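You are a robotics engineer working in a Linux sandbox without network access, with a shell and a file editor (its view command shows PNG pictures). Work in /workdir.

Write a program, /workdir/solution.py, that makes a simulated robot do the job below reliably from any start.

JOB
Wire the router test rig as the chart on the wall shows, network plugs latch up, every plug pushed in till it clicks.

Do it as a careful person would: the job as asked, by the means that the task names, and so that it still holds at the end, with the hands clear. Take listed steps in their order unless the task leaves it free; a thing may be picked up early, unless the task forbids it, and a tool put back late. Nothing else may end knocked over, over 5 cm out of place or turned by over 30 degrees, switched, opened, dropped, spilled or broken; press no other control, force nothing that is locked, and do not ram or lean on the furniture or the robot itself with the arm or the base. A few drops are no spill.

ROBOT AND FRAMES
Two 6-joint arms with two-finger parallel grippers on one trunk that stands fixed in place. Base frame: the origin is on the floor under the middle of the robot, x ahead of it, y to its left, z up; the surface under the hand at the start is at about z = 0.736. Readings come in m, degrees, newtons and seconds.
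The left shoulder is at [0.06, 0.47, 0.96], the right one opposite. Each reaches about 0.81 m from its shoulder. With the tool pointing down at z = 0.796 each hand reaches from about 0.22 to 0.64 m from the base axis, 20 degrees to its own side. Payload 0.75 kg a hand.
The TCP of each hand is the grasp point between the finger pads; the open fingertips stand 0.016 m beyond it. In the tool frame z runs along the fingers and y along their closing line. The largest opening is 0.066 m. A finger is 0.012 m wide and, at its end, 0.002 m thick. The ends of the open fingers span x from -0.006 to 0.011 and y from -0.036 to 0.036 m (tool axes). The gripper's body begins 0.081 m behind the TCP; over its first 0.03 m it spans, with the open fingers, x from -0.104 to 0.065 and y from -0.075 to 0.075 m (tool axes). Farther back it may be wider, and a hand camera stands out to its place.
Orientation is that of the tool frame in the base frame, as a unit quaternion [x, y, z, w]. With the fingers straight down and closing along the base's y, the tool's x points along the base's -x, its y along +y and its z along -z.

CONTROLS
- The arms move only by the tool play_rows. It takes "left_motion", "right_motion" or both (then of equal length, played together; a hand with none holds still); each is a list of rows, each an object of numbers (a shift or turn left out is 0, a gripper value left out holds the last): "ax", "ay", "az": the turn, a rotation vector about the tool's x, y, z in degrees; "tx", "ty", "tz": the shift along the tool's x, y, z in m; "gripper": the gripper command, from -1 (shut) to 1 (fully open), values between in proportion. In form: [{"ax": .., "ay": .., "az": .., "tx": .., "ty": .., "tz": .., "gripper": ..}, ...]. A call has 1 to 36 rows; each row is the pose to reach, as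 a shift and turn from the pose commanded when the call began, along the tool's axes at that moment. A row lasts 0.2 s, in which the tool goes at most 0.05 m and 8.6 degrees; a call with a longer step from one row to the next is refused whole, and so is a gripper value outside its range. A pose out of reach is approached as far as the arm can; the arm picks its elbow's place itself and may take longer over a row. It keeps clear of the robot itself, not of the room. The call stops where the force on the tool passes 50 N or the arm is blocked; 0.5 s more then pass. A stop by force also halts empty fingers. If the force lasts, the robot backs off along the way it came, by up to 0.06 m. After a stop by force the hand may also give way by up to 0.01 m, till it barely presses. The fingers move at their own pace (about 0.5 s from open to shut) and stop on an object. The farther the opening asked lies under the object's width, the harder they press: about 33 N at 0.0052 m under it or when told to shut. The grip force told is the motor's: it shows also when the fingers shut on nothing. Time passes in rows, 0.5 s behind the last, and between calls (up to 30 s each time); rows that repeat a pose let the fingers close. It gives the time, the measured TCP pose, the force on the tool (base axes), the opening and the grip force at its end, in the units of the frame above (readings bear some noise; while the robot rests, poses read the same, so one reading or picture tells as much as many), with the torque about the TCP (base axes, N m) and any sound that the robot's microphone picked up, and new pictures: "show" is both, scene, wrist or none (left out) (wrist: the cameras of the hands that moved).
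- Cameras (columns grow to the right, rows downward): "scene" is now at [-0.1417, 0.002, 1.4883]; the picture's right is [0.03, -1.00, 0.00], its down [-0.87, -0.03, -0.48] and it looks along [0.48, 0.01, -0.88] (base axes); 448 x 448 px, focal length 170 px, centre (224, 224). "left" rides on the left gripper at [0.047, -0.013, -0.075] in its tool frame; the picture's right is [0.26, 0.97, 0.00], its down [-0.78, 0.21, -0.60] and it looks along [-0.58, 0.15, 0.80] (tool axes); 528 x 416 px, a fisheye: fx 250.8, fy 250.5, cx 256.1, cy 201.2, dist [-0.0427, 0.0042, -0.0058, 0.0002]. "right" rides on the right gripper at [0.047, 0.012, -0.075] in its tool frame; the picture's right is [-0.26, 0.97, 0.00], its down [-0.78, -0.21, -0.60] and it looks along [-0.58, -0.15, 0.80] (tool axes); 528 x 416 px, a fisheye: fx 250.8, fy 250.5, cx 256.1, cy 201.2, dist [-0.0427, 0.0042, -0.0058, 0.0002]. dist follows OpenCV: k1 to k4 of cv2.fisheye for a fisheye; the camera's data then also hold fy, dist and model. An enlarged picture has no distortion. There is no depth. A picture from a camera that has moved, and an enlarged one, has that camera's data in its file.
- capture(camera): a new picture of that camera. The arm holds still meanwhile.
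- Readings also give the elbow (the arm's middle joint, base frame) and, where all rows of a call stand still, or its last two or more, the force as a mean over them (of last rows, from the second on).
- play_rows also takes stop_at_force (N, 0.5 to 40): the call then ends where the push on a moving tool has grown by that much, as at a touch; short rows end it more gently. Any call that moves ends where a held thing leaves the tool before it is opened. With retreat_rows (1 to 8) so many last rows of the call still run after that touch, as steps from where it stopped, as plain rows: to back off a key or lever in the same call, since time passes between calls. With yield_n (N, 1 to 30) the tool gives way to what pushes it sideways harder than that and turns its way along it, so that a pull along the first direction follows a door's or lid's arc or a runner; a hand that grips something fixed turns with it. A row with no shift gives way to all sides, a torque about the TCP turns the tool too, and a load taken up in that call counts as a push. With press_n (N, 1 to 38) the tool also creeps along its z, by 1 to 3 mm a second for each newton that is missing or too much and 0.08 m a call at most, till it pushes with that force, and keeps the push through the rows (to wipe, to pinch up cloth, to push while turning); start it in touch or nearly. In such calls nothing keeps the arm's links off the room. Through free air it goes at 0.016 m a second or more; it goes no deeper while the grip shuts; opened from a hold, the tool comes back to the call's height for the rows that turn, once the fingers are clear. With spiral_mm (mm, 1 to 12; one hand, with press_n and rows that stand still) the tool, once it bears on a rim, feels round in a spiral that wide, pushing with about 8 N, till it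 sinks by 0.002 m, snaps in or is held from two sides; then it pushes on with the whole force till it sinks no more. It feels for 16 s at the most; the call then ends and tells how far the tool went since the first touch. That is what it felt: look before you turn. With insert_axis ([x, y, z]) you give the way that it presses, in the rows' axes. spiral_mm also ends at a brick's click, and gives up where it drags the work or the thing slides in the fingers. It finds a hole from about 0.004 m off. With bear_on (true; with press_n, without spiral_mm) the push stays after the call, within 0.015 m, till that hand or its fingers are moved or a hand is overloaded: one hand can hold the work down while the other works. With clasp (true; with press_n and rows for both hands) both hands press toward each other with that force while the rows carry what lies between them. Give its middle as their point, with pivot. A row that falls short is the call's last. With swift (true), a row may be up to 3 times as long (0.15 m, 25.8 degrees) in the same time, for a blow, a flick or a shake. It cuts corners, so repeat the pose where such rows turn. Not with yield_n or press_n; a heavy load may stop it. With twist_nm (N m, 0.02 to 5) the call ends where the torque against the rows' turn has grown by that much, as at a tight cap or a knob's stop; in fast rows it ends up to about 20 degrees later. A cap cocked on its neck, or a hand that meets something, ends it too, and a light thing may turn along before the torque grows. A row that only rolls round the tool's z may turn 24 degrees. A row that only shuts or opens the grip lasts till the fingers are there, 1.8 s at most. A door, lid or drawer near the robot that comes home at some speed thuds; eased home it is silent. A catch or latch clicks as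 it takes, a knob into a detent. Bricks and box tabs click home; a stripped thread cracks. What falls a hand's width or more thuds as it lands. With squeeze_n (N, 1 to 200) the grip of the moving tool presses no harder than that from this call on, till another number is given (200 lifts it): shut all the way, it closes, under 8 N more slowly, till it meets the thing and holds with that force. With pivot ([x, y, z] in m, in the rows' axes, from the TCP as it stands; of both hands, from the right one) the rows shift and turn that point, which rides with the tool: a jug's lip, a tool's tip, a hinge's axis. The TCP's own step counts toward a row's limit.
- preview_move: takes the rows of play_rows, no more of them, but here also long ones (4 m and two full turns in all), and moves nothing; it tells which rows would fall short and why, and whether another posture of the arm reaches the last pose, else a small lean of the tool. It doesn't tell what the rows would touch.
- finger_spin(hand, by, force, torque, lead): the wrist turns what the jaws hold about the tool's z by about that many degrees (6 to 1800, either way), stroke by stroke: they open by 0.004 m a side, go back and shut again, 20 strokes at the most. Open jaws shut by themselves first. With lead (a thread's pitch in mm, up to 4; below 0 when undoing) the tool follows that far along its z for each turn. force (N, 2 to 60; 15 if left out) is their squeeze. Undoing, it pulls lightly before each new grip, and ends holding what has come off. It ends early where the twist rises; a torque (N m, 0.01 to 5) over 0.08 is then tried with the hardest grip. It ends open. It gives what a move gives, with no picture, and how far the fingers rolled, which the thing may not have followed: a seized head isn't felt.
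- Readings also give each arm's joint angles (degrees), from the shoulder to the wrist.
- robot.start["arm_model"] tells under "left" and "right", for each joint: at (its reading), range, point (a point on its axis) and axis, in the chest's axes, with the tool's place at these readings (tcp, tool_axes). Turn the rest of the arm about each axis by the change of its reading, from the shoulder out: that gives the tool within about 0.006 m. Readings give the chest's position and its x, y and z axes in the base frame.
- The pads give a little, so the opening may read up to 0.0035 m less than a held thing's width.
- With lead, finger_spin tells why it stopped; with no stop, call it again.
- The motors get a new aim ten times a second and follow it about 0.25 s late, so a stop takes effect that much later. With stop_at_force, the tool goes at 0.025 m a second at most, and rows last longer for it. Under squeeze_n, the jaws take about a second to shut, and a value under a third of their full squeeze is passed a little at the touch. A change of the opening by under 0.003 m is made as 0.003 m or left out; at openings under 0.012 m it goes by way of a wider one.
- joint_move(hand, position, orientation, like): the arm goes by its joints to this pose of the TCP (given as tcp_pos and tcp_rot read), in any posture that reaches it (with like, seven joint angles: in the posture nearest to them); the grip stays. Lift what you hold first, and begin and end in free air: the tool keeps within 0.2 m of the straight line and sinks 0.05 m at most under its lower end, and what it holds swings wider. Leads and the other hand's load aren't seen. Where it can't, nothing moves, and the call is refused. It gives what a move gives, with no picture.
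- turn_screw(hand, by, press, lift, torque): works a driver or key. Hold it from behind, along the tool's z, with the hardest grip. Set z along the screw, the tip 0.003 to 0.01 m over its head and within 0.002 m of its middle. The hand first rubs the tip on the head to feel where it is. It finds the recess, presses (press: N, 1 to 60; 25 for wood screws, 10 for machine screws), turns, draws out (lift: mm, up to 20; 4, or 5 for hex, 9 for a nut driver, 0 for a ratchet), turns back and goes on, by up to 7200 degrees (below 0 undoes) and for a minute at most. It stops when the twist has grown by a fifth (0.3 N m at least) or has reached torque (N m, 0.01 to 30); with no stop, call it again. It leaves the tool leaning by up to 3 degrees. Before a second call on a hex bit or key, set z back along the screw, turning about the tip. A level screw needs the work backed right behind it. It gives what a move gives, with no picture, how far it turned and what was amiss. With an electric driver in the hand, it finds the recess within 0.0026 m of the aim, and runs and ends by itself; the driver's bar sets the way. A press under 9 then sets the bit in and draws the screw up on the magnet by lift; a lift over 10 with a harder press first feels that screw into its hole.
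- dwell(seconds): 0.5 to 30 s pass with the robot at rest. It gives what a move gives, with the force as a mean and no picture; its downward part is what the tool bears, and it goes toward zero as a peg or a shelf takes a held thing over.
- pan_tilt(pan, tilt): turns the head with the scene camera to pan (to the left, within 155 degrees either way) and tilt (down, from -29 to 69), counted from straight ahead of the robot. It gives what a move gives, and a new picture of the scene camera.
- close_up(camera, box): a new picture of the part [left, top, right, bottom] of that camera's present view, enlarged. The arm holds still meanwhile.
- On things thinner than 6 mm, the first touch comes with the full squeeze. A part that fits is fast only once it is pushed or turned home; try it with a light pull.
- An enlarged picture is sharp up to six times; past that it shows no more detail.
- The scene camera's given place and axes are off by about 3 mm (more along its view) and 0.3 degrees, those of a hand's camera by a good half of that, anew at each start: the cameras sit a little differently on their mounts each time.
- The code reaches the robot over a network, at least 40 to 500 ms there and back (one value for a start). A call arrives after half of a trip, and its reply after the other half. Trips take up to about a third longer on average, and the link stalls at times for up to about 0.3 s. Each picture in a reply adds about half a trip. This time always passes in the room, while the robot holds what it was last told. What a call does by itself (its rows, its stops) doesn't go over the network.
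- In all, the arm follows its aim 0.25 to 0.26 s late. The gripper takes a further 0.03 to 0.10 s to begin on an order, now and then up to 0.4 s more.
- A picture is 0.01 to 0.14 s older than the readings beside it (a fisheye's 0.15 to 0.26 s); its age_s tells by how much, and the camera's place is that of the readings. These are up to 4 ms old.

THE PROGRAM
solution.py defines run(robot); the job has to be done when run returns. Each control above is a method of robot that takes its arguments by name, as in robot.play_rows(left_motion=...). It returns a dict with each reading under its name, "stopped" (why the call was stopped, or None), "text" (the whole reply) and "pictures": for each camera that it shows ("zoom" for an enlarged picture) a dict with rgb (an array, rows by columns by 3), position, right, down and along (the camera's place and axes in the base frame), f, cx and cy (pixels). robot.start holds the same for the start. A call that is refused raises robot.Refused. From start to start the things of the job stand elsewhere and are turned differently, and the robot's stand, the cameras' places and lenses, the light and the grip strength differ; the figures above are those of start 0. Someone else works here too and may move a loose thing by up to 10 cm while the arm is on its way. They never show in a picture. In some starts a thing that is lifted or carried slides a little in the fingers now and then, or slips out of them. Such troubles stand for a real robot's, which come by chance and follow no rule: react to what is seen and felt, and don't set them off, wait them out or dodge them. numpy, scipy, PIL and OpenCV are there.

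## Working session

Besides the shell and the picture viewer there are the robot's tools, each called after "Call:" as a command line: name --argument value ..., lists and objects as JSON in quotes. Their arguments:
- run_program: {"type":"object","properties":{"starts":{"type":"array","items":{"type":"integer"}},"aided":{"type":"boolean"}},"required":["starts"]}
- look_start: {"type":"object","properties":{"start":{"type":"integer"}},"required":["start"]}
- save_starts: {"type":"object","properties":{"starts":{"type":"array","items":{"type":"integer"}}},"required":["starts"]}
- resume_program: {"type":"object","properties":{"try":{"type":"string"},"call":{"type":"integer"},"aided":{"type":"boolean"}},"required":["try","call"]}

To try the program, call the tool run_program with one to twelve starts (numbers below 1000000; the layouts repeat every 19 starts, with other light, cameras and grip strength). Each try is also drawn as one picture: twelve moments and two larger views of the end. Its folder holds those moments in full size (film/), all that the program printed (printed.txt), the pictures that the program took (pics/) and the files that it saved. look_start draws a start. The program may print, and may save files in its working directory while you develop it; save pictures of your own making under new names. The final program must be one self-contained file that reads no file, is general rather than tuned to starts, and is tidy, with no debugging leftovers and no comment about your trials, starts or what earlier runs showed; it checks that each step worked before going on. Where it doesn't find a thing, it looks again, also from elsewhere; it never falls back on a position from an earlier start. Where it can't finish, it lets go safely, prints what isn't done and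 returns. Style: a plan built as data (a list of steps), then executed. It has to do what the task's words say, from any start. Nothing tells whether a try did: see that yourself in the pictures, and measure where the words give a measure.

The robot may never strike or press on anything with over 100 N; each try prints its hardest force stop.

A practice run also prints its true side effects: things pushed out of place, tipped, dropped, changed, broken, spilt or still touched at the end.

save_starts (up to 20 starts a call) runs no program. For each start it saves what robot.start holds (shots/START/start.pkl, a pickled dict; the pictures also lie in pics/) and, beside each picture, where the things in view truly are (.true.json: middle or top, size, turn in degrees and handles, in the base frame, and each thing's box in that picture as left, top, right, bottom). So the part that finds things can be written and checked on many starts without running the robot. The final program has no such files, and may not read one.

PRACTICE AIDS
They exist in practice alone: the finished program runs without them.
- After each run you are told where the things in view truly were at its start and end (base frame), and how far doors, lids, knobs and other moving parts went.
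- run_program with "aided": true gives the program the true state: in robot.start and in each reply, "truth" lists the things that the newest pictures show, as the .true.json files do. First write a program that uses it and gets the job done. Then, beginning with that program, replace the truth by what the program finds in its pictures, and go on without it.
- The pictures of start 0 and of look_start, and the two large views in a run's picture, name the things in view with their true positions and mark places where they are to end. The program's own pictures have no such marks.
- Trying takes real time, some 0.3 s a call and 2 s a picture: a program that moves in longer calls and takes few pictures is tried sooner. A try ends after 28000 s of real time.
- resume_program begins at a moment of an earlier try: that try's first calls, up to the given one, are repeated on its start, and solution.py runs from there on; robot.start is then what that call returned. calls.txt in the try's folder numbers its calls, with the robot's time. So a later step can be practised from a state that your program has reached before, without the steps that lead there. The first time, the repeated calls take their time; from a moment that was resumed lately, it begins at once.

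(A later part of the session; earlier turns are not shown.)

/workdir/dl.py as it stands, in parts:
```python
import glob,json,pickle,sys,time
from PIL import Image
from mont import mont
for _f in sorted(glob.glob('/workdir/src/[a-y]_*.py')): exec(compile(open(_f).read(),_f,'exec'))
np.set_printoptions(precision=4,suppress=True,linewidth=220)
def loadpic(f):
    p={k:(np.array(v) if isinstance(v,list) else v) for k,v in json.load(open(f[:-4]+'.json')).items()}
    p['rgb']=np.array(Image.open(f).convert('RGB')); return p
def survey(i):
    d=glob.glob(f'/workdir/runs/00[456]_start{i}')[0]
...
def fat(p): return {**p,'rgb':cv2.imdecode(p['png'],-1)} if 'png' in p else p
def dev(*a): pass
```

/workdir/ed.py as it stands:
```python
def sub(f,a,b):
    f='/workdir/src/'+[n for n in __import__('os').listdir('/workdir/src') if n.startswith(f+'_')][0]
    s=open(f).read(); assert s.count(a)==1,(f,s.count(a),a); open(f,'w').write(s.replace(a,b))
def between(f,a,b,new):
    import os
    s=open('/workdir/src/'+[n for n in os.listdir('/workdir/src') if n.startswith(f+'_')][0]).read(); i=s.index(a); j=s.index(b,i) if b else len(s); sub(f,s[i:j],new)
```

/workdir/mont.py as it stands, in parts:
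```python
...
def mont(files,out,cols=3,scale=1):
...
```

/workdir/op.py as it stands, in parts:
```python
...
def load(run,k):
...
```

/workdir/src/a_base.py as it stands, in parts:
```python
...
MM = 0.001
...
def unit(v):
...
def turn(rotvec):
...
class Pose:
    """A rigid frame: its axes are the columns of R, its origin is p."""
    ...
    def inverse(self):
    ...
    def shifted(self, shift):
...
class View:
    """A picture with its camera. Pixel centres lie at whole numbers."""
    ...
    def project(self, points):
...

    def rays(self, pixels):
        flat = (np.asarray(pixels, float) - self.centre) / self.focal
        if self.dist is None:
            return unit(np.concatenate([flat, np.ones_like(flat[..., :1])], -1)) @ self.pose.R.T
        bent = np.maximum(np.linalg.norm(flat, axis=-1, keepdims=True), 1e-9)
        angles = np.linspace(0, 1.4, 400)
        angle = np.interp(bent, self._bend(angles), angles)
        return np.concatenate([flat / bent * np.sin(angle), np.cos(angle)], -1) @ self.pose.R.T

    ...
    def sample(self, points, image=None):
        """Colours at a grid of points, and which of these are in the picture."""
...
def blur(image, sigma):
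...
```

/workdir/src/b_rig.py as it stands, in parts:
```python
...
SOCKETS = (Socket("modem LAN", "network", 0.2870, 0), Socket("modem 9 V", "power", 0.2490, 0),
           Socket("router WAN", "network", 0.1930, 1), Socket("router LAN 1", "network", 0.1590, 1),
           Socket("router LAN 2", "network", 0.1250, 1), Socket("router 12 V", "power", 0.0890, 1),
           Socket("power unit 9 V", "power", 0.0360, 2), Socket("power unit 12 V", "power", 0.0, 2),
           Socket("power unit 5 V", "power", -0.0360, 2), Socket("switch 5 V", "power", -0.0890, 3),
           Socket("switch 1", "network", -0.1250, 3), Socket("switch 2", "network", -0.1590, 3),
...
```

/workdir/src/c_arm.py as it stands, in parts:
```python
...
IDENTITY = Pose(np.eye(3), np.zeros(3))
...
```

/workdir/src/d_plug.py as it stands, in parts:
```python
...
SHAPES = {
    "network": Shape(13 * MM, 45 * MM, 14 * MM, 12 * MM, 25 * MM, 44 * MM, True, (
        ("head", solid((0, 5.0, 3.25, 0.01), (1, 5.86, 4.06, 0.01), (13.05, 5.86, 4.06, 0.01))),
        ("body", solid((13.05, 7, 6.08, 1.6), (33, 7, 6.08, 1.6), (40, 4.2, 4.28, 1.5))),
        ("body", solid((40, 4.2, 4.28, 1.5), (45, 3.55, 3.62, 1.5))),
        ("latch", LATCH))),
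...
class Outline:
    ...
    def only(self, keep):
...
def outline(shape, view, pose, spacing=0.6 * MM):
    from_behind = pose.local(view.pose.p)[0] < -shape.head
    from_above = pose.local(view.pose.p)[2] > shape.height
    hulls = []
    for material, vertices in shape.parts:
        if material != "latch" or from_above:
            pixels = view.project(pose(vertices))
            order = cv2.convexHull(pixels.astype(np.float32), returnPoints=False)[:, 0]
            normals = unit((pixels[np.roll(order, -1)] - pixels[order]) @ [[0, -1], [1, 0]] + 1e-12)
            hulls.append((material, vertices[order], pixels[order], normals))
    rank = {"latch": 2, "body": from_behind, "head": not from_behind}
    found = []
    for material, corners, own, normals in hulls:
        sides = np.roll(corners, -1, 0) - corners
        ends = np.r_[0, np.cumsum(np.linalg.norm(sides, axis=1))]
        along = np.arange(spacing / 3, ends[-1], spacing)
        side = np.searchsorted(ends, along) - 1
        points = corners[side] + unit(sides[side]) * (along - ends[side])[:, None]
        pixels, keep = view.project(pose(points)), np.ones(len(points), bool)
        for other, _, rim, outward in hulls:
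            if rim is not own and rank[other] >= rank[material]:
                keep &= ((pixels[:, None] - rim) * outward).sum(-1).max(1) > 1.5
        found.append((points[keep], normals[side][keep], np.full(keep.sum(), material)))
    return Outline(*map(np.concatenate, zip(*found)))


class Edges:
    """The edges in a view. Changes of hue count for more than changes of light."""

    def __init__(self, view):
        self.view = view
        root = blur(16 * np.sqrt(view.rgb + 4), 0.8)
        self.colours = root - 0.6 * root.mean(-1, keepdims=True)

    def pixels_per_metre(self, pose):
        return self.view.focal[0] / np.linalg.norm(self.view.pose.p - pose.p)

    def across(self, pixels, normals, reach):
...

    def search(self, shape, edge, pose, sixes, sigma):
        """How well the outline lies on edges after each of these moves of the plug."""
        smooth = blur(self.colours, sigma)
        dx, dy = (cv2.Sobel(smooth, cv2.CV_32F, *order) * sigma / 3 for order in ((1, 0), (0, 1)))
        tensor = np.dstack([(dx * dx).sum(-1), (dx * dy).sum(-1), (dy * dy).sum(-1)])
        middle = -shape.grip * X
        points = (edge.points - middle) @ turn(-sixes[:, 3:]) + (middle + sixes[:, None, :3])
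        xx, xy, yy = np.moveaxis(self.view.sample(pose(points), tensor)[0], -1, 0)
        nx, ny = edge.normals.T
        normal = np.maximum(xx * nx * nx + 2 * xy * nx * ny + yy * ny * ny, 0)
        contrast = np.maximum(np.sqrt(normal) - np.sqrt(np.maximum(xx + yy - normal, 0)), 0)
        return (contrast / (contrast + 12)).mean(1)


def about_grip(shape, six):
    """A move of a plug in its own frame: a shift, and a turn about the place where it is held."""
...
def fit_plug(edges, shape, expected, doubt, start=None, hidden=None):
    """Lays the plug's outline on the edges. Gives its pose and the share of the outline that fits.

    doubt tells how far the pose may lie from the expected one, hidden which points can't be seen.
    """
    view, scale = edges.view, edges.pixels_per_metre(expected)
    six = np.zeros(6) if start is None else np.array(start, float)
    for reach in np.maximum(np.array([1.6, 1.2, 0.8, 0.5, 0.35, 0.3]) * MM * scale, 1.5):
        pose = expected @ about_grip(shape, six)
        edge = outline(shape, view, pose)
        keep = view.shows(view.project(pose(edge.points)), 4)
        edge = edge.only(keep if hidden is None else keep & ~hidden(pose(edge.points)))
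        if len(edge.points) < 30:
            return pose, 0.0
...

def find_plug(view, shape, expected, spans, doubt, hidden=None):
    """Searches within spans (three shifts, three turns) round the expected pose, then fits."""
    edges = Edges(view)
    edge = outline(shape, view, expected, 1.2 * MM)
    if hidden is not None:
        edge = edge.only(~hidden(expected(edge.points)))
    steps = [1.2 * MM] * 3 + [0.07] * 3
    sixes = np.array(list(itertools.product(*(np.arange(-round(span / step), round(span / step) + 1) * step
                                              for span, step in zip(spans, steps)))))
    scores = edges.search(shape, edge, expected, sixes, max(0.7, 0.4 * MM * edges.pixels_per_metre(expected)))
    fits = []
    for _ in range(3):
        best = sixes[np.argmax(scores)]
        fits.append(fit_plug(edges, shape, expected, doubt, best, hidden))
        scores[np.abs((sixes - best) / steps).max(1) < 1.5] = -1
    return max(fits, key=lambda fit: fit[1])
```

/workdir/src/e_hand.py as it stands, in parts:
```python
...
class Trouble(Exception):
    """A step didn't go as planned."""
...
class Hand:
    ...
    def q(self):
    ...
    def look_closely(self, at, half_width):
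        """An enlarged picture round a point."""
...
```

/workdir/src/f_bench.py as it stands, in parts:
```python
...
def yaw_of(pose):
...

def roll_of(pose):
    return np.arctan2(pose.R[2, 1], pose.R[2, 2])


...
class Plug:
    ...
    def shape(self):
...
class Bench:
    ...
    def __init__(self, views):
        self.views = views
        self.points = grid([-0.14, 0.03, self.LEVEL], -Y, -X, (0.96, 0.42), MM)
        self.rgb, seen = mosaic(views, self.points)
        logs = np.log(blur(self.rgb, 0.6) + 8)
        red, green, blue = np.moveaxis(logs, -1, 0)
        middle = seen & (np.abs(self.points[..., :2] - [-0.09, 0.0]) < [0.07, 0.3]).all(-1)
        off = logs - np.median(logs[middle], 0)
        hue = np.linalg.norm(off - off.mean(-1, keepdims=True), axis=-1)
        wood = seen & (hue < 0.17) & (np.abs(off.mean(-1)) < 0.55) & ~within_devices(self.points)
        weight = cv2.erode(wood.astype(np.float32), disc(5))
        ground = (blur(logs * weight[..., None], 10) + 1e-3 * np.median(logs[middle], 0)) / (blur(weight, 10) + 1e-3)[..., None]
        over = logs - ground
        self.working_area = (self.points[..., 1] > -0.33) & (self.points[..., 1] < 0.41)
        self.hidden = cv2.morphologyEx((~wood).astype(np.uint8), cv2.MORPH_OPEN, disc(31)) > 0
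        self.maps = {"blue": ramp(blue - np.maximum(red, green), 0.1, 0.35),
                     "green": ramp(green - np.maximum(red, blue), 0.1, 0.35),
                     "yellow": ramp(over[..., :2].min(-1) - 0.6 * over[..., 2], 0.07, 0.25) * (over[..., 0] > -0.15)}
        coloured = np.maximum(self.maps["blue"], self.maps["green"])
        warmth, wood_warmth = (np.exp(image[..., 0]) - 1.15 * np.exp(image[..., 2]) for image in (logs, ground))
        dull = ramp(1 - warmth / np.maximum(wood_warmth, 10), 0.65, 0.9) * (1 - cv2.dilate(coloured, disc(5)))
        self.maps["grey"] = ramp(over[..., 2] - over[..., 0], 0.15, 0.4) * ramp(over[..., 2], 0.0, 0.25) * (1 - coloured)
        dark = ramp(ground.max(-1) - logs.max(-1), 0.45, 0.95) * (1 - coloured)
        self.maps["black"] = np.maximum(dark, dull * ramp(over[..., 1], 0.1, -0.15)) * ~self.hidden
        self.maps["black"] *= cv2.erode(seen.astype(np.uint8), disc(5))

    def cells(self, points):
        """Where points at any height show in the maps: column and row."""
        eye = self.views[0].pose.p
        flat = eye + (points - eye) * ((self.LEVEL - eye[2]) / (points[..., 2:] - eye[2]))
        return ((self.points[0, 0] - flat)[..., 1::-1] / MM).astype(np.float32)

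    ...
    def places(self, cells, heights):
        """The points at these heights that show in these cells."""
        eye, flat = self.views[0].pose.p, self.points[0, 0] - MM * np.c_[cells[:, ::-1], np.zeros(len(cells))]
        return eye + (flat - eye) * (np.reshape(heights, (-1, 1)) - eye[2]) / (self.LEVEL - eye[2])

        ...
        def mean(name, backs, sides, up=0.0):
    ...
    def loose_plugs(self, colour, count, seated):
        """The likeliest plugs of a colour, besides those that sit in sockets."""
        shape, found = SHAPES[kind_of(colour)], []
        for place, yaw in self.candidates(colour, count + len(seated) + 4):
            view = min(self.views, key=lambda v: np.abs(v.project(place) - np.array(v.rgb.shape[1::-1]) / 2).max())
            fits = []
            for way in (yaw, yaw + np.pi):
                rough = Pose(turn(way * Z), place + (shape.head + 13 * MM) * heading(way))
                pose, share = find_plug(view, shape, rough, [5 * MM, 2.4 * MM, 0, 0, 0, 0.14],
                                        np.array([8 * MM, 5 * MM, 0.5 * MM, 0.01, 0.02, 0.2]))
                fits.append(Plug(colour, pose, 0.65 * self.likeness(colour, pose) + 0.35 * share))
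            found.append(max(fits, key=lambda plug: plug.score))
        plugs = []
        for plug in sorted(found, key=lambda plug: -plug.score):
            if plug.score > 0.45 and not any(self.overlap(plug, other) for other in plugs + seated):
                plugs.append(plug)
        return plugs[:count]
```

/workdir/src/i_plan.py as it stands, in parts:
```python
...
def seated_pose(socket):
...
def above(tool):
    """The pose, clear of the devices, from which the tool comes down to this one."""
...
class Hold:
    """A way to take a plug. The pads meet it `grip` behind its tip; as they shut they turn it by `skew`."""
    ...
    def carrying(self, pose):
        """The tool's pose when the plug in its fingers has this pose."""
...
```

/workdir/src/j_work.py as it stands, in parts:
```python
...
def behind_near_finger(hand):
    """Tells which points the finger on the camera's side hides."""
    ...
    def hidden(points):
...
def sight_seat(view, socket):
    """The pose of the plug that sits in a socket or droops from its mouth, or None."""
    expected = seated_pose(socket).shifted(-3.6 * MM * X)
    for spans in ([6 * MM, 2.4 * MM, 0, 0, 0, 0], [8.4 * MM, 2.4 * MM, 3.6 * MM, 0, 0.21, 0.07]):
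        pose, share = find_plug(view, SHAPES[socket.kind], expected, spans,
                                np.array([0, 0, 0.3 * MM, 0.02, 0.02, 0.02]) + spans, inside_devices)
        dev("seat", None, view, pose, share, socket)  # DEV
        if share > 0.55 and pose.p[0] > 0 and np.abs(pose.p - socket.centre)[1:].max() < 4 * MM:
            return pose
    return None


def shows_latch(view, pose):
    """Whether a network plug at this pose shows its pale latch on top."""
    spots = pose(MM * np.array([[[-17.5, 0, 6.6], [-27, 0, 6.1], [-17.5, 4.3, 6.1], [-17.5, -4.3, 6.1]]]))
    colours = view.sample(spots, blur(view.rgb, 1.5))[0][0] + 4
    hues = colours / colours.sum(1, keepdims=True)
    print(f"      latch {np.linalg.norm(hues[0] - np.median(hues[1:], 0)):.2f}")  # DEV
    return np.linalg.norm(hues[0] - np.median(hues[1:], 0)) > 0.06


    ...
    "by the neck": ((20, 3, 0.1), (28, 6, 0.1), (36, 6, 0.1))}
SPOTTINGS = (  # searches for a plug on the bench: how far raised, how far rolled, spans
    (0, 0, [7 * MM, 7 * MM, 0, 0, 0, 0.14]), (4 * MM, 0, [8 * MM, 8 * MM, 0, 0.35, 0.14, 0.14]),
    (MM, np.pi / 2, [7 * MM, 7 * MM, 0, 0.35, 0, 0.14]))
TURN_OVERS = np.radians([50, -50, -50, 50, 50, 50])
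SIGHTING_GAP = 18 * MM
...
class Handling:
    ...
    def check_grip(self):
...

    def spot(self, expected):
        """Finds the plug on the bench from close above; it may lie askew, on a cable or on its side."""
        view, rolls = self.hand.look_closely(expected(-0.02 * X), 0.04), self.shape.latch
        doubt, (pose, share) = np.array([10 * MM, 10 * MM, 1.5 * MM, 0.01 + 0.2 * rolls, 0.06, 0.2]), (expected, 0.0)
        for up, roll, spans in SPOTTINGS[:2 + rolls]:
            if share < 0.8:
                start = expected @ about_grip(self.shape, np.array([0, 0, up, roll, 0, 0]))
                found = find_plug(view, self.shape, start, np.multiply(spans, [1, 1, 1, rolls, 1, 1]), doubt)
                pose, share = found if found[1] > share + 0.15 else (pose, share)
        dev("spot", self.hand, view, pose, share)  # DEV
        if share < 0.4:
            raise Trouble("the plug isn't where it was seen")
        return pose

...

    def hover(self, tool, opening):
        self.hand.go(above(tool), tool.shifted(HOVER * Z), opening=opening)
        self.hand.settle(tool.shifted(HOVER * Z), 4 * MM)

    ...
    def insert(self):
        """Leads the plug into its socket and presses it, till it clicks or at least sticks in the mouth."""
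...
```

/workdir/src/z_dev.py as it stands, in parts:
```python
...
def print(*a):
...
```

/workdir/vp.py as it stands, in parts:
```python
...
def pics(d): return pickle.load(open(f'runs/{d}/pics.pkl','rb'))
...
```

View /workdir/tmp/a.png

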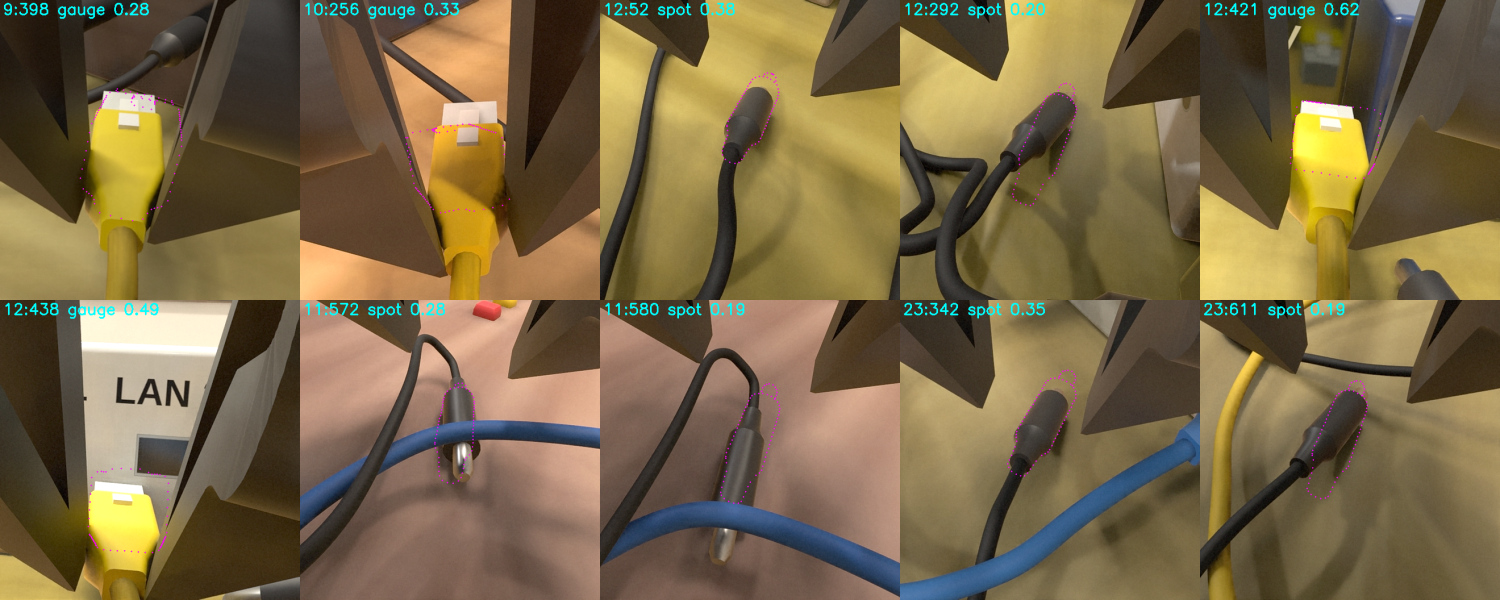

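```bash
cd /workdir && cat > tmp/ed3.py <<'EOF'
import sys; sys.path.insert(0,'/workdir')
from ed import sub, between
sub('d','''        sides = np.roll(corners, -1, 0) - corners
        ends = np.r_[0, np.cumsum(np.linalg.norm(sides, axis=1))]
''','''        sides = np.roll(corners, -1, 0) - corners
        lengths = np.linalg.norm(np.roll(own, -1, 0) - own, axis=1) / view.scale_at(pose.p)
        ends = np.r_[0, np.cumsum(lengths)]
''')
sub('d','corners[side] + unit(sides[side]) * (along - ends[side])[:, None]','corners[side] + sides[side] * ((along - ends[side]) / lengths[side])[:, None]')
sub('a','''    def rays(self, pixels):''','''    def scale_at(self, point):
        """Pixels for each metre at this point."""
        return self.focal[0] / np.linalg.norm(self.pose.p - point)

    def rays(self, pixels):''')
sub('d','''    def __init__(self, view):
        self.view = view
        root = blur(16 * np.sqrt(view.rgb + 4), 0.8)
        self.colours = root - 0.6 * root.mean(-1, keepdims=True)

    def pixels_per_metre(self, pose):
        return self.view.focal[0] / np.linalg.norm(self.view.pose.p - pose.p)
''','''    def __init__(self, view, near):
        self.view, self.scale = view, view.scale_at(near)
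        root = blur(16 * np.sqrt(view.rgb + 4), 0.8)
        self.colours = root - 0.6 * root.mean(-1, keepdims=True)
        sigma = max(0.7, 0.4 * MM * self.scale)
        smooth = blur(self.colours, sigma)
        dx, dy = (cv2.Sobel(smooth, cv2.CV_32F, *order) * sigma / 3 for order in ((1, 0), (0, 1)))
        self.tensor = np.dstack([(dx * dx).sum(-1), (dx * dy).sum(-1), (dy * dy).sum(-1)])
''')
between('d','    def search(self','        middle = -shape.grip','''    def search(self, shape, edge, pose, sixes):
        """How well the outline lies on edges after each of these small moves of the plug."""
''')
sub('d','self.view.sample(pose(points), tensor)','self.view.sample(pose(points), self.tensor)')
sub('d','edges.view, edges.pixels_per_metre(expected)','edges.view, edges.scale')
between('d','def find_plug(',None,'''def find_plug(view, shape, guesses, spans, doubt, hidden=None):
    """Searches within spans (three shifts, three turns) round each guess at the pose, and fits the best finds."""
    edges, steps, finds = Edges(view, guesses[0].p), [1.2 * MM] * 3 + [0.07] * 3, []
    sixes = np.array(list(itertools.product(*(np.arange(-round(span / step), round(span / step) + 1) * step
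                                              for span, step in zip(spans, steps)))))
    for guess in guesses:
        edge = outline(shape, view, guess, 1.2 * MM)
        if hidden is not None:
            edge = edge.only(~hidden(guess(edge.points)))
        scores = edges.search(shape, edge, guess, sixes) if len(edge.points) > 10 else np.zeros(len(sixes))
        for _ in range(3 if len(guesses) < 3 else 1):
            best = np.argmax(scores)
            finds.append((scores[best], guess, sixes[best]))
            scores[np.abs((sixes - sixes[best]) / steps).max(1) < 1.5] = -1
    finds = sorted(finds, key=lambda find: -find[0])[:6]
    return max((fit_plug(edges, shape, guess, doubt, six, hidden) for _, guess, six in finds), key=lambda fit: fit[1])


def pitched(shape, pose, degrees):
    """The pose turned nose down about the place where the plug is held, by each of these angles."""
    return [pose @ about_grip(shape, np.r_[0, 0, 0, 0, angle, 0]) for angle in np.radians(degrees)]
''')
sub('f','find_plug(view, shape, rough,','find_plug(view, shape, [rough],')
sub('f','''def roll_of(pose):''','''def pitch_of(pose):
    """How far a plug's nose points down."""
    return -np.arcsin(pose.R[2, 0])


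def roll_of(pose):''')
between('j','    expected = seated_pose(socket).shifted','        dev("seat"','''    shape, expected = SHAPES[socket.kind], seated_pose(socket).shifted(-3.6 * MM * X)
    for droops, spans in (([0], [6 * MM, 2.4 * MM, 0, 0, 0, 0]), ([-18, -12, -6, 0, 6], [8.4 * MM, 2.4 * MM, 3.6 * MM, 0, 0.03, 0.07])):
        pose, share = find_plug(view, shape, pitched(shape, expected, droops), spans,
                                np.array([0, 0, 0.3 * MM, 0.02, 0.02, 0.02]) + spans, inside_devices)
''')
sub('j','''def shows_latch(''','''def restless_poses(shape, seen, eye):
    """Poses that a camera at eye could take for the pose seen: perched, hanging, rolled, askew or back to front."""
    middle = seen(-shape.grip * X)
    for yaw, pitch, roll in itertools.product((0, -0.28, 0.28, np.pi), np.radians([-20, -10, 0, 10, 20, 30, 42]),
                                              (0, -0.35, 0.35, np.pi / 2) if shape.latch else (0,)):
        axes = turn((yaw_of(seen) + yaw) * Z) @ turn(pitch * Y) @ turn(roll * X)
        pose = Pose(axes, middle + shape.grip * axes[:, 0])
        lowest = min(pose(vertices)[:, 2].min() for _, vertices in shape.parts)
        for raised in np.array([0, 6, 14]) * MM:
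            yield pose.shifted((raised - lowest) * (eye - middle) / (eye - middle)[2])


def sight_loose(view, shape, expected, eye):
    """The pose of a loose plug near the expected one, and the share of its outline that fits."""
    spans = [7 * MM, 7 * MM, 0, 0, 0, 0.14]
    doubt = np.array([10 * MM, 10 * MM, 1.5 * MM, 0.01 + 0.2 * shape.latch, 0.06, 0.2])
    pose, share = find_plug(view, shape, [expected], spans, doubt)
    if share < 0.85:
        other, better = find_plug(view, shape, list(restless_poses(shape, expected, eye)), spans, doubt)
        if better > share + 0.1:
            return other, better
    return pose, share


def sight_held(view, shape, expected, tool, hidden):
    """The pose of the plug in the fingers, which may have slid or swivelled there, and the share that fits."""
    doubt = np.array([2 * MM, MM, MM, 0.03 + 0.05 * shape.latch, 0.05, 0.03])
    across = tool.R[:, 1] @ expected.R
    sliding = np.r_[np.abs(across) < 0.7, np.zeros(3)]
    fits = []
    for swivels, slide in (([-4, 0, 4], 2.4 * MM), (range(-30, 31, 6), 10 * MM)):
        guesses = [expected @ about_grip(shape, np.r_[0, 0, 0, angle * across]) for angle in np.radians(swivels)]
        fits.append(find_plug(view, shape, guesses, slide * sliding, doubt + slide * sliding, hidden))
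        if fits[0][1] > 0.75:
            break
    return fits[-1] if fits[-1][1] > fits[0][1] + 0.1 else fits[0]


def shows_latch(''')
between('j','SPOTTINGS = (','TURN_OVERS','')
between('j','    def spot(self','    def hover(','''    def spot(self):
        """Finds the plug from close above. Where it lies much otherwise than was thought, the plan has to be made anew."""
        plug = self.step.plug
        view = self.hand.look_closely(plug.pose(-0.02 * X), 0.04)
        pose, share = sight_loose(view, self.shape, plug.pose, self.planner.bench.eye)
        dev("spot", self.hand, view, pose, share)  # DEV
        if share < 0.5:
            plug.misses += 1
            raise Trouble("the plug isn't where it was seen")
        moved = np.linalg.norm(pose(-self.shape.grip * X) - plug.pinch) > 9 * MM or pose.R[:, 0] @ plug.pose.R[:, 0] < 0.97
        plug.pose, plug.looks = pose, plug.looks + 1
        if moved and plug.looks < 3:
            self.step.action = "look"
            raise Trouble("the plug lies otherwise than it seemed")
        return pose

    def gauge(self):
        """Measures how the plug sits in the fingers; gives the view."""
        self.check_grip()
        view = self.hand.look_closely(self.pose(-0.012 * X), 0.03)
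        pose, share = sight_held(view, self.shape, self.pose, self.hand.pose, behind_near_finger(self.hand))
        dev("gauge", self.hand, view, pose, share)  # DEV
        if share < 0.5:
            raise Trouble("the plug can't be made out in the fingers")
        self.held = self.hand.pose.inverse() @ pose
        return view

''')
sub('f','        self.views = views\n','        self.views, self.eye = views, views[0].pose.p\n')
sub('f','''        eye = self.views[0].pose.p
        flat = eye + (points - eye) * ((self.LEVEL - eye[2]) / (points[..., 2:] - eye[2]))''','''        flat = self.eye + (points - self.eye) * ((self.LEVEL - self.eye[2]) / (points[..., 2:] - self.eye[2]))''')
sub('f','''        eye, flat = self.views[0].pose.p, self.points[0, 0] - MM * np.c_[cells[:, ::-1], np.zeros(len(cells))]
        return eye + (flat - eye) * (np.reshape(heights, (-1, 1)) - eye[2]) / (self.LEVEL - eye[2])''','''        flat = self.points[0, 0] - MM * np.c_[cells[:, ::-1], np.zeros(len(cells))]
        return self.eye + (flat - self.eye) * (np.reshape(heights, (-1, 1)) - self.eye[2]) / (self.LEVEL - self.eye[2])''')
EOF
python3 tmp/ed3.py
cat > tmp/r2.py <<'EOF'
"""offline test of sight_loose / sight_held / sight_seat on recorded pictures"""
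import sys,re; sys.path.insert(0,'/workdir')
from dl import *
from types import SimpleNamespace as NS
np.set_printoptions(precision=0)
def fmt(T): return f'{(T.p*1000).round()} {Rotation.from_matrix(T.R).as_euler("ZYX",degrees=True).round()}'
what=sys.argv[1]; S=[]
for d in sorted(sum((glob.glob(f'runs/{a}*') for a in sys.argv[2:]),[])):
    at=[(int(m[1]),Pose(Rotation.from_euler('ZYX',list(map(float,m[3].split())),degrees=True).as_matrix(),np.array(list(map(float,m[2].split())))*MM),float(m[4]),float(m[5])) for m in re.finditer(r'\[(\d+)\] +at \[(.*?)\] \[(.*?)\] tilt (\d+) skew \S+ grip (\d+)',open(d+'/log.txt').read())]
    eye=pickle.load(open(d+'/surveys.pkl','rb'))[0][1][0][2]; last=None
    P={}
    for p in pickle.load(open(d+'/pics.pkl','rb')): P[p[0].split()[0]]=p
    for tag,kind,pic,cam,tool,gap,pose in P.values():
        n,t,old=tag.split(); n=int(n); old=float(old)
        if t!=what: continue
        a=[a for a in at if a[0]<=n][-1]; v=View(fat(pic),Pose(*cam)); T=Pose(*pose); sh=SHAPES[kind]; t0=time.time()
        if t=='spot': Q,s=sight_loose(v,sh,a[1],eye); E=a[1]
        elif t=='gauge':
            H=NS(pose=Pose(*tool[1:]),gap=gap,side=1 if tool[0]=='left' else -1)
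            if last is not a: held=Hold(None,np.radians(a[2]),a[3]*MM).carrying(IDENTITY).inverse(); last=a
            E=H.pose@held; Q,s=sight_held(v,sh,E,H.pose,behind_near_finger(H))
            if s>.5: held=H.pose.inverse()@Q
        else:
            so=min(SOCKETS,key=lambda q:abs(q.y-T.p[1])); out=[]; import dl; dl.dev=lambda *x: out.append(x); sight_seat(v,so); Q,s=out[-1][3:5]; E=seated_pose(so)
        dp=np.linalg.norm(Q.p-T.p)*1000; S.append((old,s,dp,time.time()-t0,*((Q.p-T.p)*1000)))
        if s<0.62 or dp>2: print(d[5:8],d[-2:],n,kind[:3],f'{old:.2f}>{s:.2f} dp {dp:.1f}',fmt(Q),'exp',fmt(E),f'{time.time()-t0:.1f}s')
np.set_printoptions(precision=2); print(len(S),np.median(S,0),np.mean(S,0))
EOF
(python3 tmp/r2.py spot 019 022 > tmp/o1.txt 2>&1 &  python3 tmp/r2.py gauge 019 022 > tmp/o2.txt 2>&1; wait); cat tmp/o1.txt tmp/o2.txt | sed 's/  */ /g'
```

```text
Traceback (most recent call last):
 File "/workdir/tmp/r2.py", line 10, in <module>
 eye=pickle.load(open(d+'/surveys.pkl','rb'))[0][1][0][2]; last=None
 ~~~~~~~~~~~~~~~~~~~~~~~~~~~~~~~~~~~~~~~~^^^
IndexError: list index out of range
Traceback (most recent call last):
 File "/workdir/tmp/r2.py", line 10, in <module>
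 eye=pickle.load(open(d+'/surveys.pkl','rb'))[0][1][0][2]; last=None
 ~~~~~~~~~~~~~~~~~~~~~~~~~~~~~~~~~~~~~~~~^^^
IndexError: list index out of range
```

```bash
cd /workdir && sed -i "s|    eye=pickle.load(open(d+'/surveys.pkl','rb'))\[0\]\[1\]\[0\]\[2\]; last=None|    if not at: continue\n    eye=pickle.load(open(d+'/surveys.pkl','rb'))[0][1][0][2]; last=None|" tmp/r2.py
(python3 tmp/r2.py spot 019 022 > tmp/o1.txt 2>&1 &  python3 tmp/r2.py gauge 019 022 > tmp/o2.txt 2>&1; wait); cat tmp/o1.txt tmp/o2.txt | sed 's/  */ /g; s/\. / /g; s/\.\]/]/g'
```

```text
019 t5 395 net 0.40>0.58 dp 1.5 [ -0 253 6] [ 1 -0 -11] exp [ -0 252 6] [ 0 1 -0] 4.6s
019 t5 403 net 0.54>0.59 dp 1.4 [ 0 253 6] [ 1 -1 -11] exp [ -0 252 6] [ 1 1 -0] 4.1s
019 t5 579 net 0.53>0.92 dp 3.4 [-125 23 11] [67 -5 -8] exp [-122 24 6] [65 -1 -0] 0.1s
019 t6 405 net 0.37>0.94 dp 2.7 [-55 33 4] [ 52 9 -13] exp [-56 34 5] [54 2 -0] 0.1s
019 t7 363 pow 0.55>0.61 dp 0.4 [-26 -86 3] [-18 1 0] exp [-29 -85 5] [-18 2 0] 0.9s
022 11 396 pow 0.65>0.60 dp 0.2 [ -39 -153 2] [-21 -1 -0] exp [ -42 -152 5] [-21 1 -0] 0.9s
022 11 492 pow 0.67>0.88 dp 2.7 [-40 -60 11] [-46 -16 1] exp [-40 -57 6] [-39 -0 -0] 0.8s
022 11 572 pow 0.28>0.41 dp 10.5 [-123 295 8] [105 46 1] exp [-119 309 6] [104 0 0] 0.7s
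022 11 580 pow 0.19>0.47 dp 23.1 [-145 315 3] [141 29 4] exp [-128 322 5] [116 0 0] 0.7s
022 11 588 pow 0.27>0.27 dp 0.1 [-126 315 5] [120 -1 -0] exp [-128 322 5] [116 0 0] 0.8s
022 11 596 pow 0.33>0.36 dp 0.4 [-124 311 6] [120 -5 -0] exp [-126 318 6] [115 0 0] 0.8s
022 11 604 pow 0.28>0.49 dp 12.2 [-148 317 4] [141 22 3] exp [-129 322 6] [116 0 0] 0.8s
022 11 612 pow 0.15>0.34 dp 20.0 [-141 315 4] [130 39 -1] exp [-129 322 6] [116 0 0] 0.8s
022 11 628 pow 0.30>0.29 dp 0.1 [-125 314 5] [119 2 0] exp [-126 322 6] [113 0 0] 0.8s
022 11 636 pow 0.23>0.46 dp 23.0 [-133 306 20] [123 41 -8] exp [-127 321 6] [119 0 0] 0.8s
022 11 644 pow 0.22>0.42 dp 11.2 [-128 307 9] [128 49 -0] exp [-126 322 5] [113 0 -0] 0.8s
022 12 52 pow 0.38>0.85 dp 6.4 [-82 62 0] [15 19 -0] exp [-82 63 5] [17 0 -0] 0.7s
022 12 207 pow 0.50>0.58 dp 42.1 [-83 95 1] [41 18 1] exp [-121 65 6] [-142 -1 0] 0.7s
022 12 292 pow 0.20>0.88 dp 5.8 [-29 106 1] [68 19 0] exp [-33 109 5] [83 0 0] 0.9s
022 12 300 pow 0.21>0.91 dp 6.8 [-29 107 1] [68 19 1] exp [-32 109 5] [80 0 0] 1.0s
022 12 308 pow 0.32>0.90 dp 2.6 [-29 106 1] [68 19 1] exp [-32 109 5] [80 0 -0] 1.0s
022 12 316 pow 0.26>0.82 dp 3.4 [-29 106 1] [68 19 2] exp [-32 109 5] [78 0 0] 1.0s
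022 12 324 pow 0.31>0.86 dp 3.7 [-29 107 1] [68 18 2] exp [-32 109 5] [79 0 0] 1.0s
022 12 332 pow 0.24>0.91 dp 3.9 [-29 106 1] [68 19 1] exp [-32 109 5] [80 0 -0] 1.0s
022 12 340 pow 0.19>0.88 dp 6.6 [-29 107 1] [67 19 0] exp [-33 109 5] [83 0 0] 1.1s
022 12 348 pow 0.35>0.86 dp 6.0 [-29 106 1] [68 19 -4] exp [-32 109 5] [79 0 0] 1.0s
022 23 342 pow 0.35>0.86 dp 8.1 [-34 241 -1] [39 22 4] exp [-35 242 5] [44 0 -0] 1.1s
022 23 350 pow 0.32>0.89 dp 5.1 [-35 241 0] [40 22 -1] exp [-35 242 5] [44 0 0] 0.9s
022 23 370 pow 0.49>0.75 dp 2.4 [-47 236 1] [24 16 0] exp [-49 235 6] [24 -0 0] 1.1s
022 23 611 pow 0.19>0.82 dp 3.5 [-89 2 2] [76 15 -4] exp [-90 6 6] [88 -0 0] 1.0s
022 23 777 pow 0.23>0.84 dp 4.4 [-41 72 0] [21 24 4] exp [-40 74 5] [26 1 -0] 1.0s
171 [ 0.85 0.85 0.07 0.8 0.02 -0 -0.02] [ 0.77 0.82 1.41 0.72 -0.16 -0.1 -0.28]
019 t5 584 net 0.33>0.90 dp 9.8 [-134 24 35] [68 -5 -7] exp [-132 24 29] [68 -0 -0] 0.3s
019 t6 277 pow 0.63>0.69 dp 2.2 [-49 94 27] [32 0 0] exp [-50 93 29] [32 -0 -0] 0.3s
019 t6 384 pow 0.59>0.75 dp 2.2 [-35 -78 27] [ 4 -0 1] exp [-36 -79 29] [4 0 0] 0.2s
019 t7 253 net 0.93>0.64 dp 9.6 [-28 291 23] [26 18 0] exp [-35 287 31] [27 -0 -1] 0.3s
019 t7 256 net 0.92>0.59 dp 5.4 [-19 285 22] [-4 17 -1] exp [-13 285 20] [-4 17 -1] 0.3s
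022 10 256 net 0.33>0.65 dp 3.1 [-94 -15 21] [-33 30 8] exp [-97 -13 27] [-33 0 -0] 0.3s
022 11 436 pow 0.84>0.81 dp 2.6 [-35 -47 25] [ 2 10 -1] exp [-40 -49 29] [ 0 -0 -1] 0.3s
022 11 451 pow 0.54>0.49 dp 20.0 [-11 -36 32] [ -7 -25 4] exp [ -9 -34 14] [-6 -2 5] 0.2s
022 11 453 pow 0.58>0.50 dp 16.9 [-27 -34 37] [ -3 -41 0] exp [-19 -35 25] [ -3 -11 1] 0.3s
022 11 466 pow 0.29>0.64 dp 19.6 [ 10 -10 57] [ 1 -46 -4] exp [ 18 -14 46] [ -4 -13 1] 0.2s
022 11 497 pow 0.63>0.91 dp 2.2 [-47 -63 35] [-45 -15 0] exp [-44 -67 29] [-45 -0 -0] 0.3s
022 11 517 pow 0.91>0.79 dp 2.8 [-41 -16 33] [-3 -8 -0] exp [-41 -18 27] [-4 -1 -0] 0.1s
022 11 535 pow 0.60>0.80 dp 3.8 [-161 -10 36] [ 35 -15 0] exp [-160 -9 30] [34 -0 0] 0.2s
022 12 214 pow 0.60>0.51 dp 5.2 [-118 63 33] [-135 -6 -0] exp [-118 66 30] [-136 -0 0] 0.2s
022 12 421 net 0.62>0.53 dp 1.4 [-19 -57 28] [-11 13 -6] exp [-25 -56 30] [-13 -0 -1] 0.3s
022 12 424 net 0.70>0.51 dp 3.7 [-19 124 30] [ 1 -12 0] exp [-19 123 26] [ 1 -7 -2] 0.3s
022 12 436 net 0.84>0.63 dp 22.7 [-12 134 25] [ 6 12 -2] exp [ -4 133 38] [ 2 -13 3] 0.3s
022 12 438 net 0.49>0.63 dp 5.0 [-12 131 7] [ 5 20 -2] exp [-10 131 7] [ 6 18 -1] 0.3s
022 12 501 pow 0.60>0.59 dp 0.2 [-49 -70 29] [16 -2 1] exp [-48 -69 28] [18 -1 1] 0.3s
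022 23 302 pow 0.50>0.57 dp 4.1 [ 28 257 58] [ 0 16 -0] exp [ 16 258 60] [-0 -6 -0] 0.2s
022 23 391 pow 0.39>0.48 dp 20.1 [ 20 234 100] [ -5 13 -11] exp [ 17 236 111] [ -2 -5 -11] 0.2s
022 23 536 pow 0.65>0.67 dp 3.4 [-2 2 51] [ -3 -21 -1] exp [15 2 36] [-1 3 -1] 0.2s
022 23 570 pow 0.62>0.60 dp 4.9 [-20 -86 24] [ -2 -26 6] exp [ -9 -86 12] [-1 9 6] 0.3s
022 23 572 pow 0.61>0.93 dp 6.8 [-20 -88 36] [ -3 -25 -1] exp [-18 -87 31] [ -1 -11 -1] 0.3s
022 23 736 pow 0.89>0.56 dp 3.9 [-113 88 32] [-24 -5 0] exp [-109 87 32] [-21 -1 0] 0.3s
022 23 752 pow 0.46>0.44 dp 10.1 [ 25 106 79] [2 5 3] exp [ 29 106 78] [ 1 -0 3] 0.2s
022 t8 575 pow 0.62>0.62 dp 0.1 [-18 -35 28] [ 0 -0 0] exp [-18 -35 28] [0 1 0] 0.3s
022 t9 111 pow 0.61>0.88 dp 2.3 [-57 162 28] [-1 1 -0] exp [-54 160 29] [-1 -0 0] 0.2s
022 t9 398 net 0.28>0.39 dp 8.6 [-68 -17 32] [15 18 -1] exp [-65 -17 31] [15 -0 -0] 0.3s
288 [ 0.88 0.85 0.07 0.11 -0.01 0 0 ] [ 0.84 0.83 0.79 0.14 -0.06 -0.09 0.11]
```

```bash
cd /workdir && python3 - <<'EOF'
s=open('tmp/r2.py').read()
s=s.replace("what=sys.argv[1]; S=[]","what=sys.argv[1]; S=[]; import os; only=os.environ.get('ONLY','').split(); ims=[]")
s=s.replace("        if t!=what: continue","        if t not in what or (only and f\"{d.split('start')[1]}:{n}\" not in only): continue")
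s=s.replace("        if s<0.62 or dp>2:","""        if only:
            im=u8(255*(v.rgb/255)**0.7,1.15)
            for W,c in ((E,(0,255,0)),(Q,(255,0,255))):
                for q in v.project(W(outline(sh,v,W,1.2*MM).points)): cv2.circle(im,tuple(map(int,q+.5)),1,c,-1)
            im=np.ascontiguousarray(im[::-1,::-1]); cv2.putText(im,f'{d[-2:]}:{n} {s:.2f}',(5,25),0,0.9,(0,255,255),2); ims.append(cv2.resize(im,(400,400),interpolation=cv2.INTER_AREA))
        if s<0.62 or dp>2:""")
s+="\nif ims: mont(ims,'tmp/a.png',min(4,len(ims)),1)\n"
open('tmp/r2.py','w').write(s)
EOF
ONLY="11:580 11:572 12:207 9:398 12:421 7:253 23:736 10:256" python3 tmp/r2.py spot,gauge 019 022 >/dev/null
```

```text
(no output)
```

View /workdir/tmp/a.png

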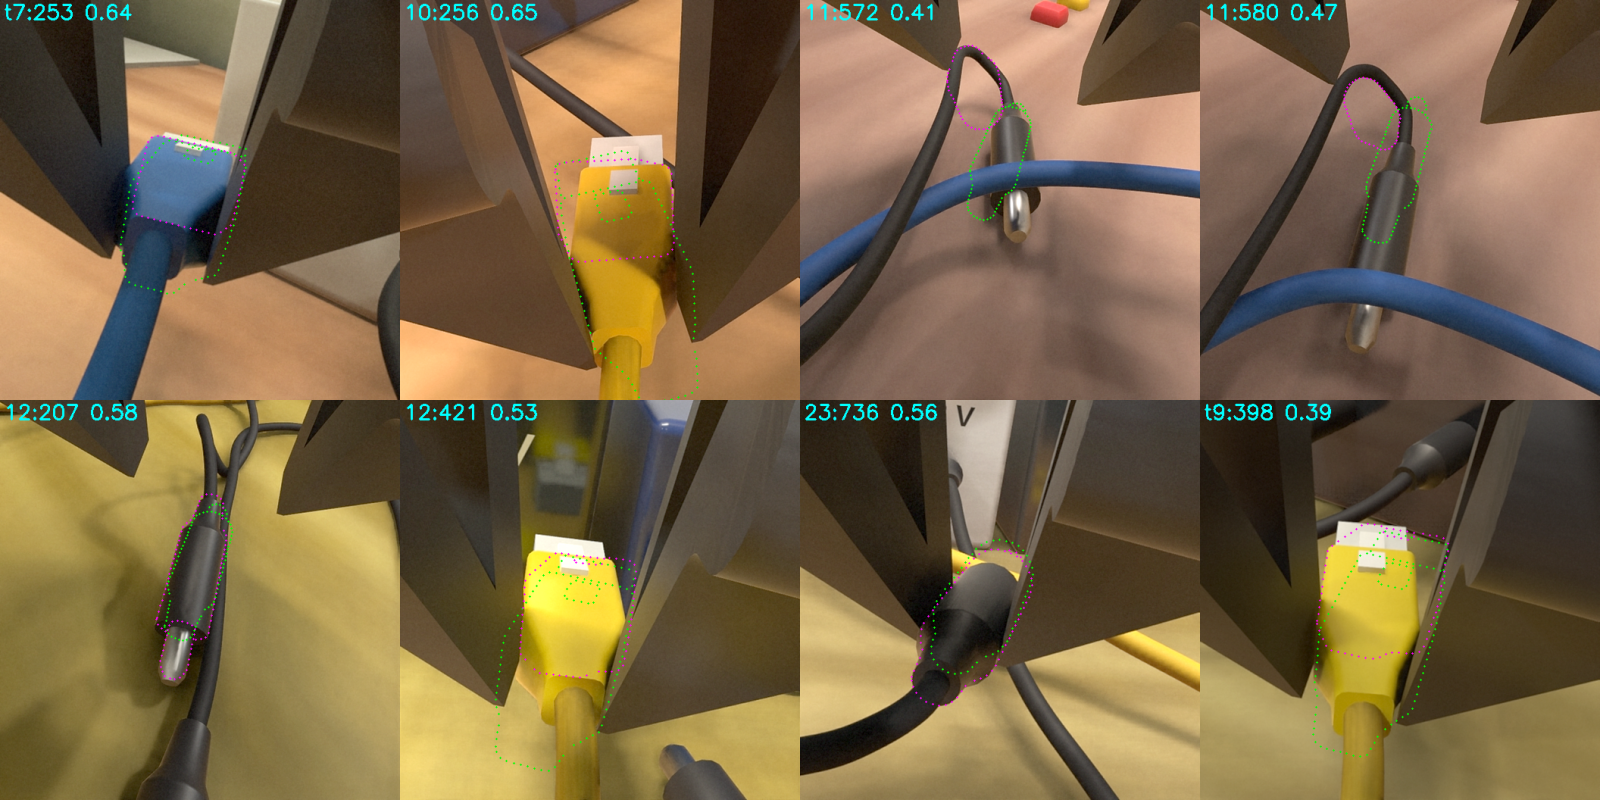

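```bash
cd /workdir && python3 lg.py 022_start9 389 399; python3 lg.py 022_start10 248 257; python3 lg.py 022_start12 413 425; sed -i 's/(range(-30, 31, 6), 10 \* MM)/(range(-30, 31, 6), 17 * MM)/' src/j_work.py; ONLY="9:398 9:392 9:393 9:391 12:421 12:415 12:416 12:414 7:253 23:736 10:256 10:250 10:251 10:249" python3 tmp/r2.py spot,gauge 019 022
```

```text
== runs/022_start9
[390] survey [28, 33, 2] 0 unseen
[390] plug in: yellow plug, router LAN 2, left hand
[390] at [-69. -2.4 5.3] [48. 1.3 -0.2] tilt 25 skew -34 grip 28 open 40 [(4, 'p', -5.0), (8, 'p', 17.7)] 
[393] spot [-69.1 -2.5 5.1] [48.6 -0.5 0.5] share 0.93 gap 40.6
[395] low [ 0.5 -0. -0.3] force [-6. 17.5 7.2]
[396] shut [ 0.5 -0.2 -0.3] gap 13.5
[398] gauge [-65.2 -16.8 32.3] [16.8 -0.6 -0. ] share 0.22 gap 13.5
[398] gauge [-75.1 -16.6 36.3] [22.3 15.2 4. ] share 0.28 gap 13.5
[398] the plug can't be made out in the fingers
== runs/022_start10
[248] spot [-86.7 -23.7 4.5] [-52.2 0.3 -0.4] share 0.96 gap 32.8
[253] low [-5.5 2.9 -1.1] force [-4.9 -8.3 6.3]
[254] shut [-5. 3.4 -1. ] gap 13.2
[256] gauge [-92.9 -17.7 27.4] [-34.3 -0.4 8.7] share 0.26 gap 13.2
[256] gauge [-93.8 -12.1 21.7] [-28. 26.9 5. ] share 0.33 gap 13.2
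[256] the plug can't be made out in the fingers
== runs/022_start12
[413] spot [-11.5 -32.1 3.7] [22.1 -0.7 0.5] share 0.91 gap 40.6
[418] low [-6.1 -3.2 -1.5] force [-7.2 14.8 6.6]
[419] shut [-5.8 -5.4 -1.2] gap 12.7
[421] gauge [-16.7 -57.9 30.6] [-11.4 -0.8 -4. ] share 0.35 gap 12.7
[421] gauge [-19.6 -57.8 29. ] [-13.4 20.3 -5.3] share 0.62 gap 12.7
[421] latch 0.14
[424] gauge [-17.2 122.9 27.4] [-0.7 -0.1 1.5] share 0.70 gap 12.4
[424] socket -1.00 [-0. -0.]
[424] held [-27.5 0.4 33. ] room 13.6
019 t7 253 net 0.93>0.67 dp 9.6 [-28. 291.  23.] [26. 18.  0.] exp [-35. 287.  31.] [27. -0. -1.] 0.3s
022 10 256 net 0.33>0.57 dp 3.3 [-95. -15.  20.] [-33.  33.   9.] exp [-97. -13.  27.] [-33.   0.  -0.] 0.3s
022 12 421 net 0.62>0.52 dp 1.2 [-19. -57.  28.] [-11.  13.  -6.] exp [-25. -56.  30.] [-13.  -0.  -1.] 0.3s
022 23 736 pow 0.89>0.56 dp 3.9 [-113.   88.   32.] [-24.  -5.   0.] exp [-109.   87.   32.] [-21.  -1.   0.] 0.3s
022 t9 398 net 0.28>0.41 dp 9.1 [-67. -17.  32.] [15. 18. -2.] exp [-65. -17.  31.] [15. -0. -0.] 0.3s
6 [ 0.76  0.57  3.62  0.29  0.23 -0.35 -1.38] [ 0.66  0.61  4.53  0.27  2.31 -0.68 -1.71]
```

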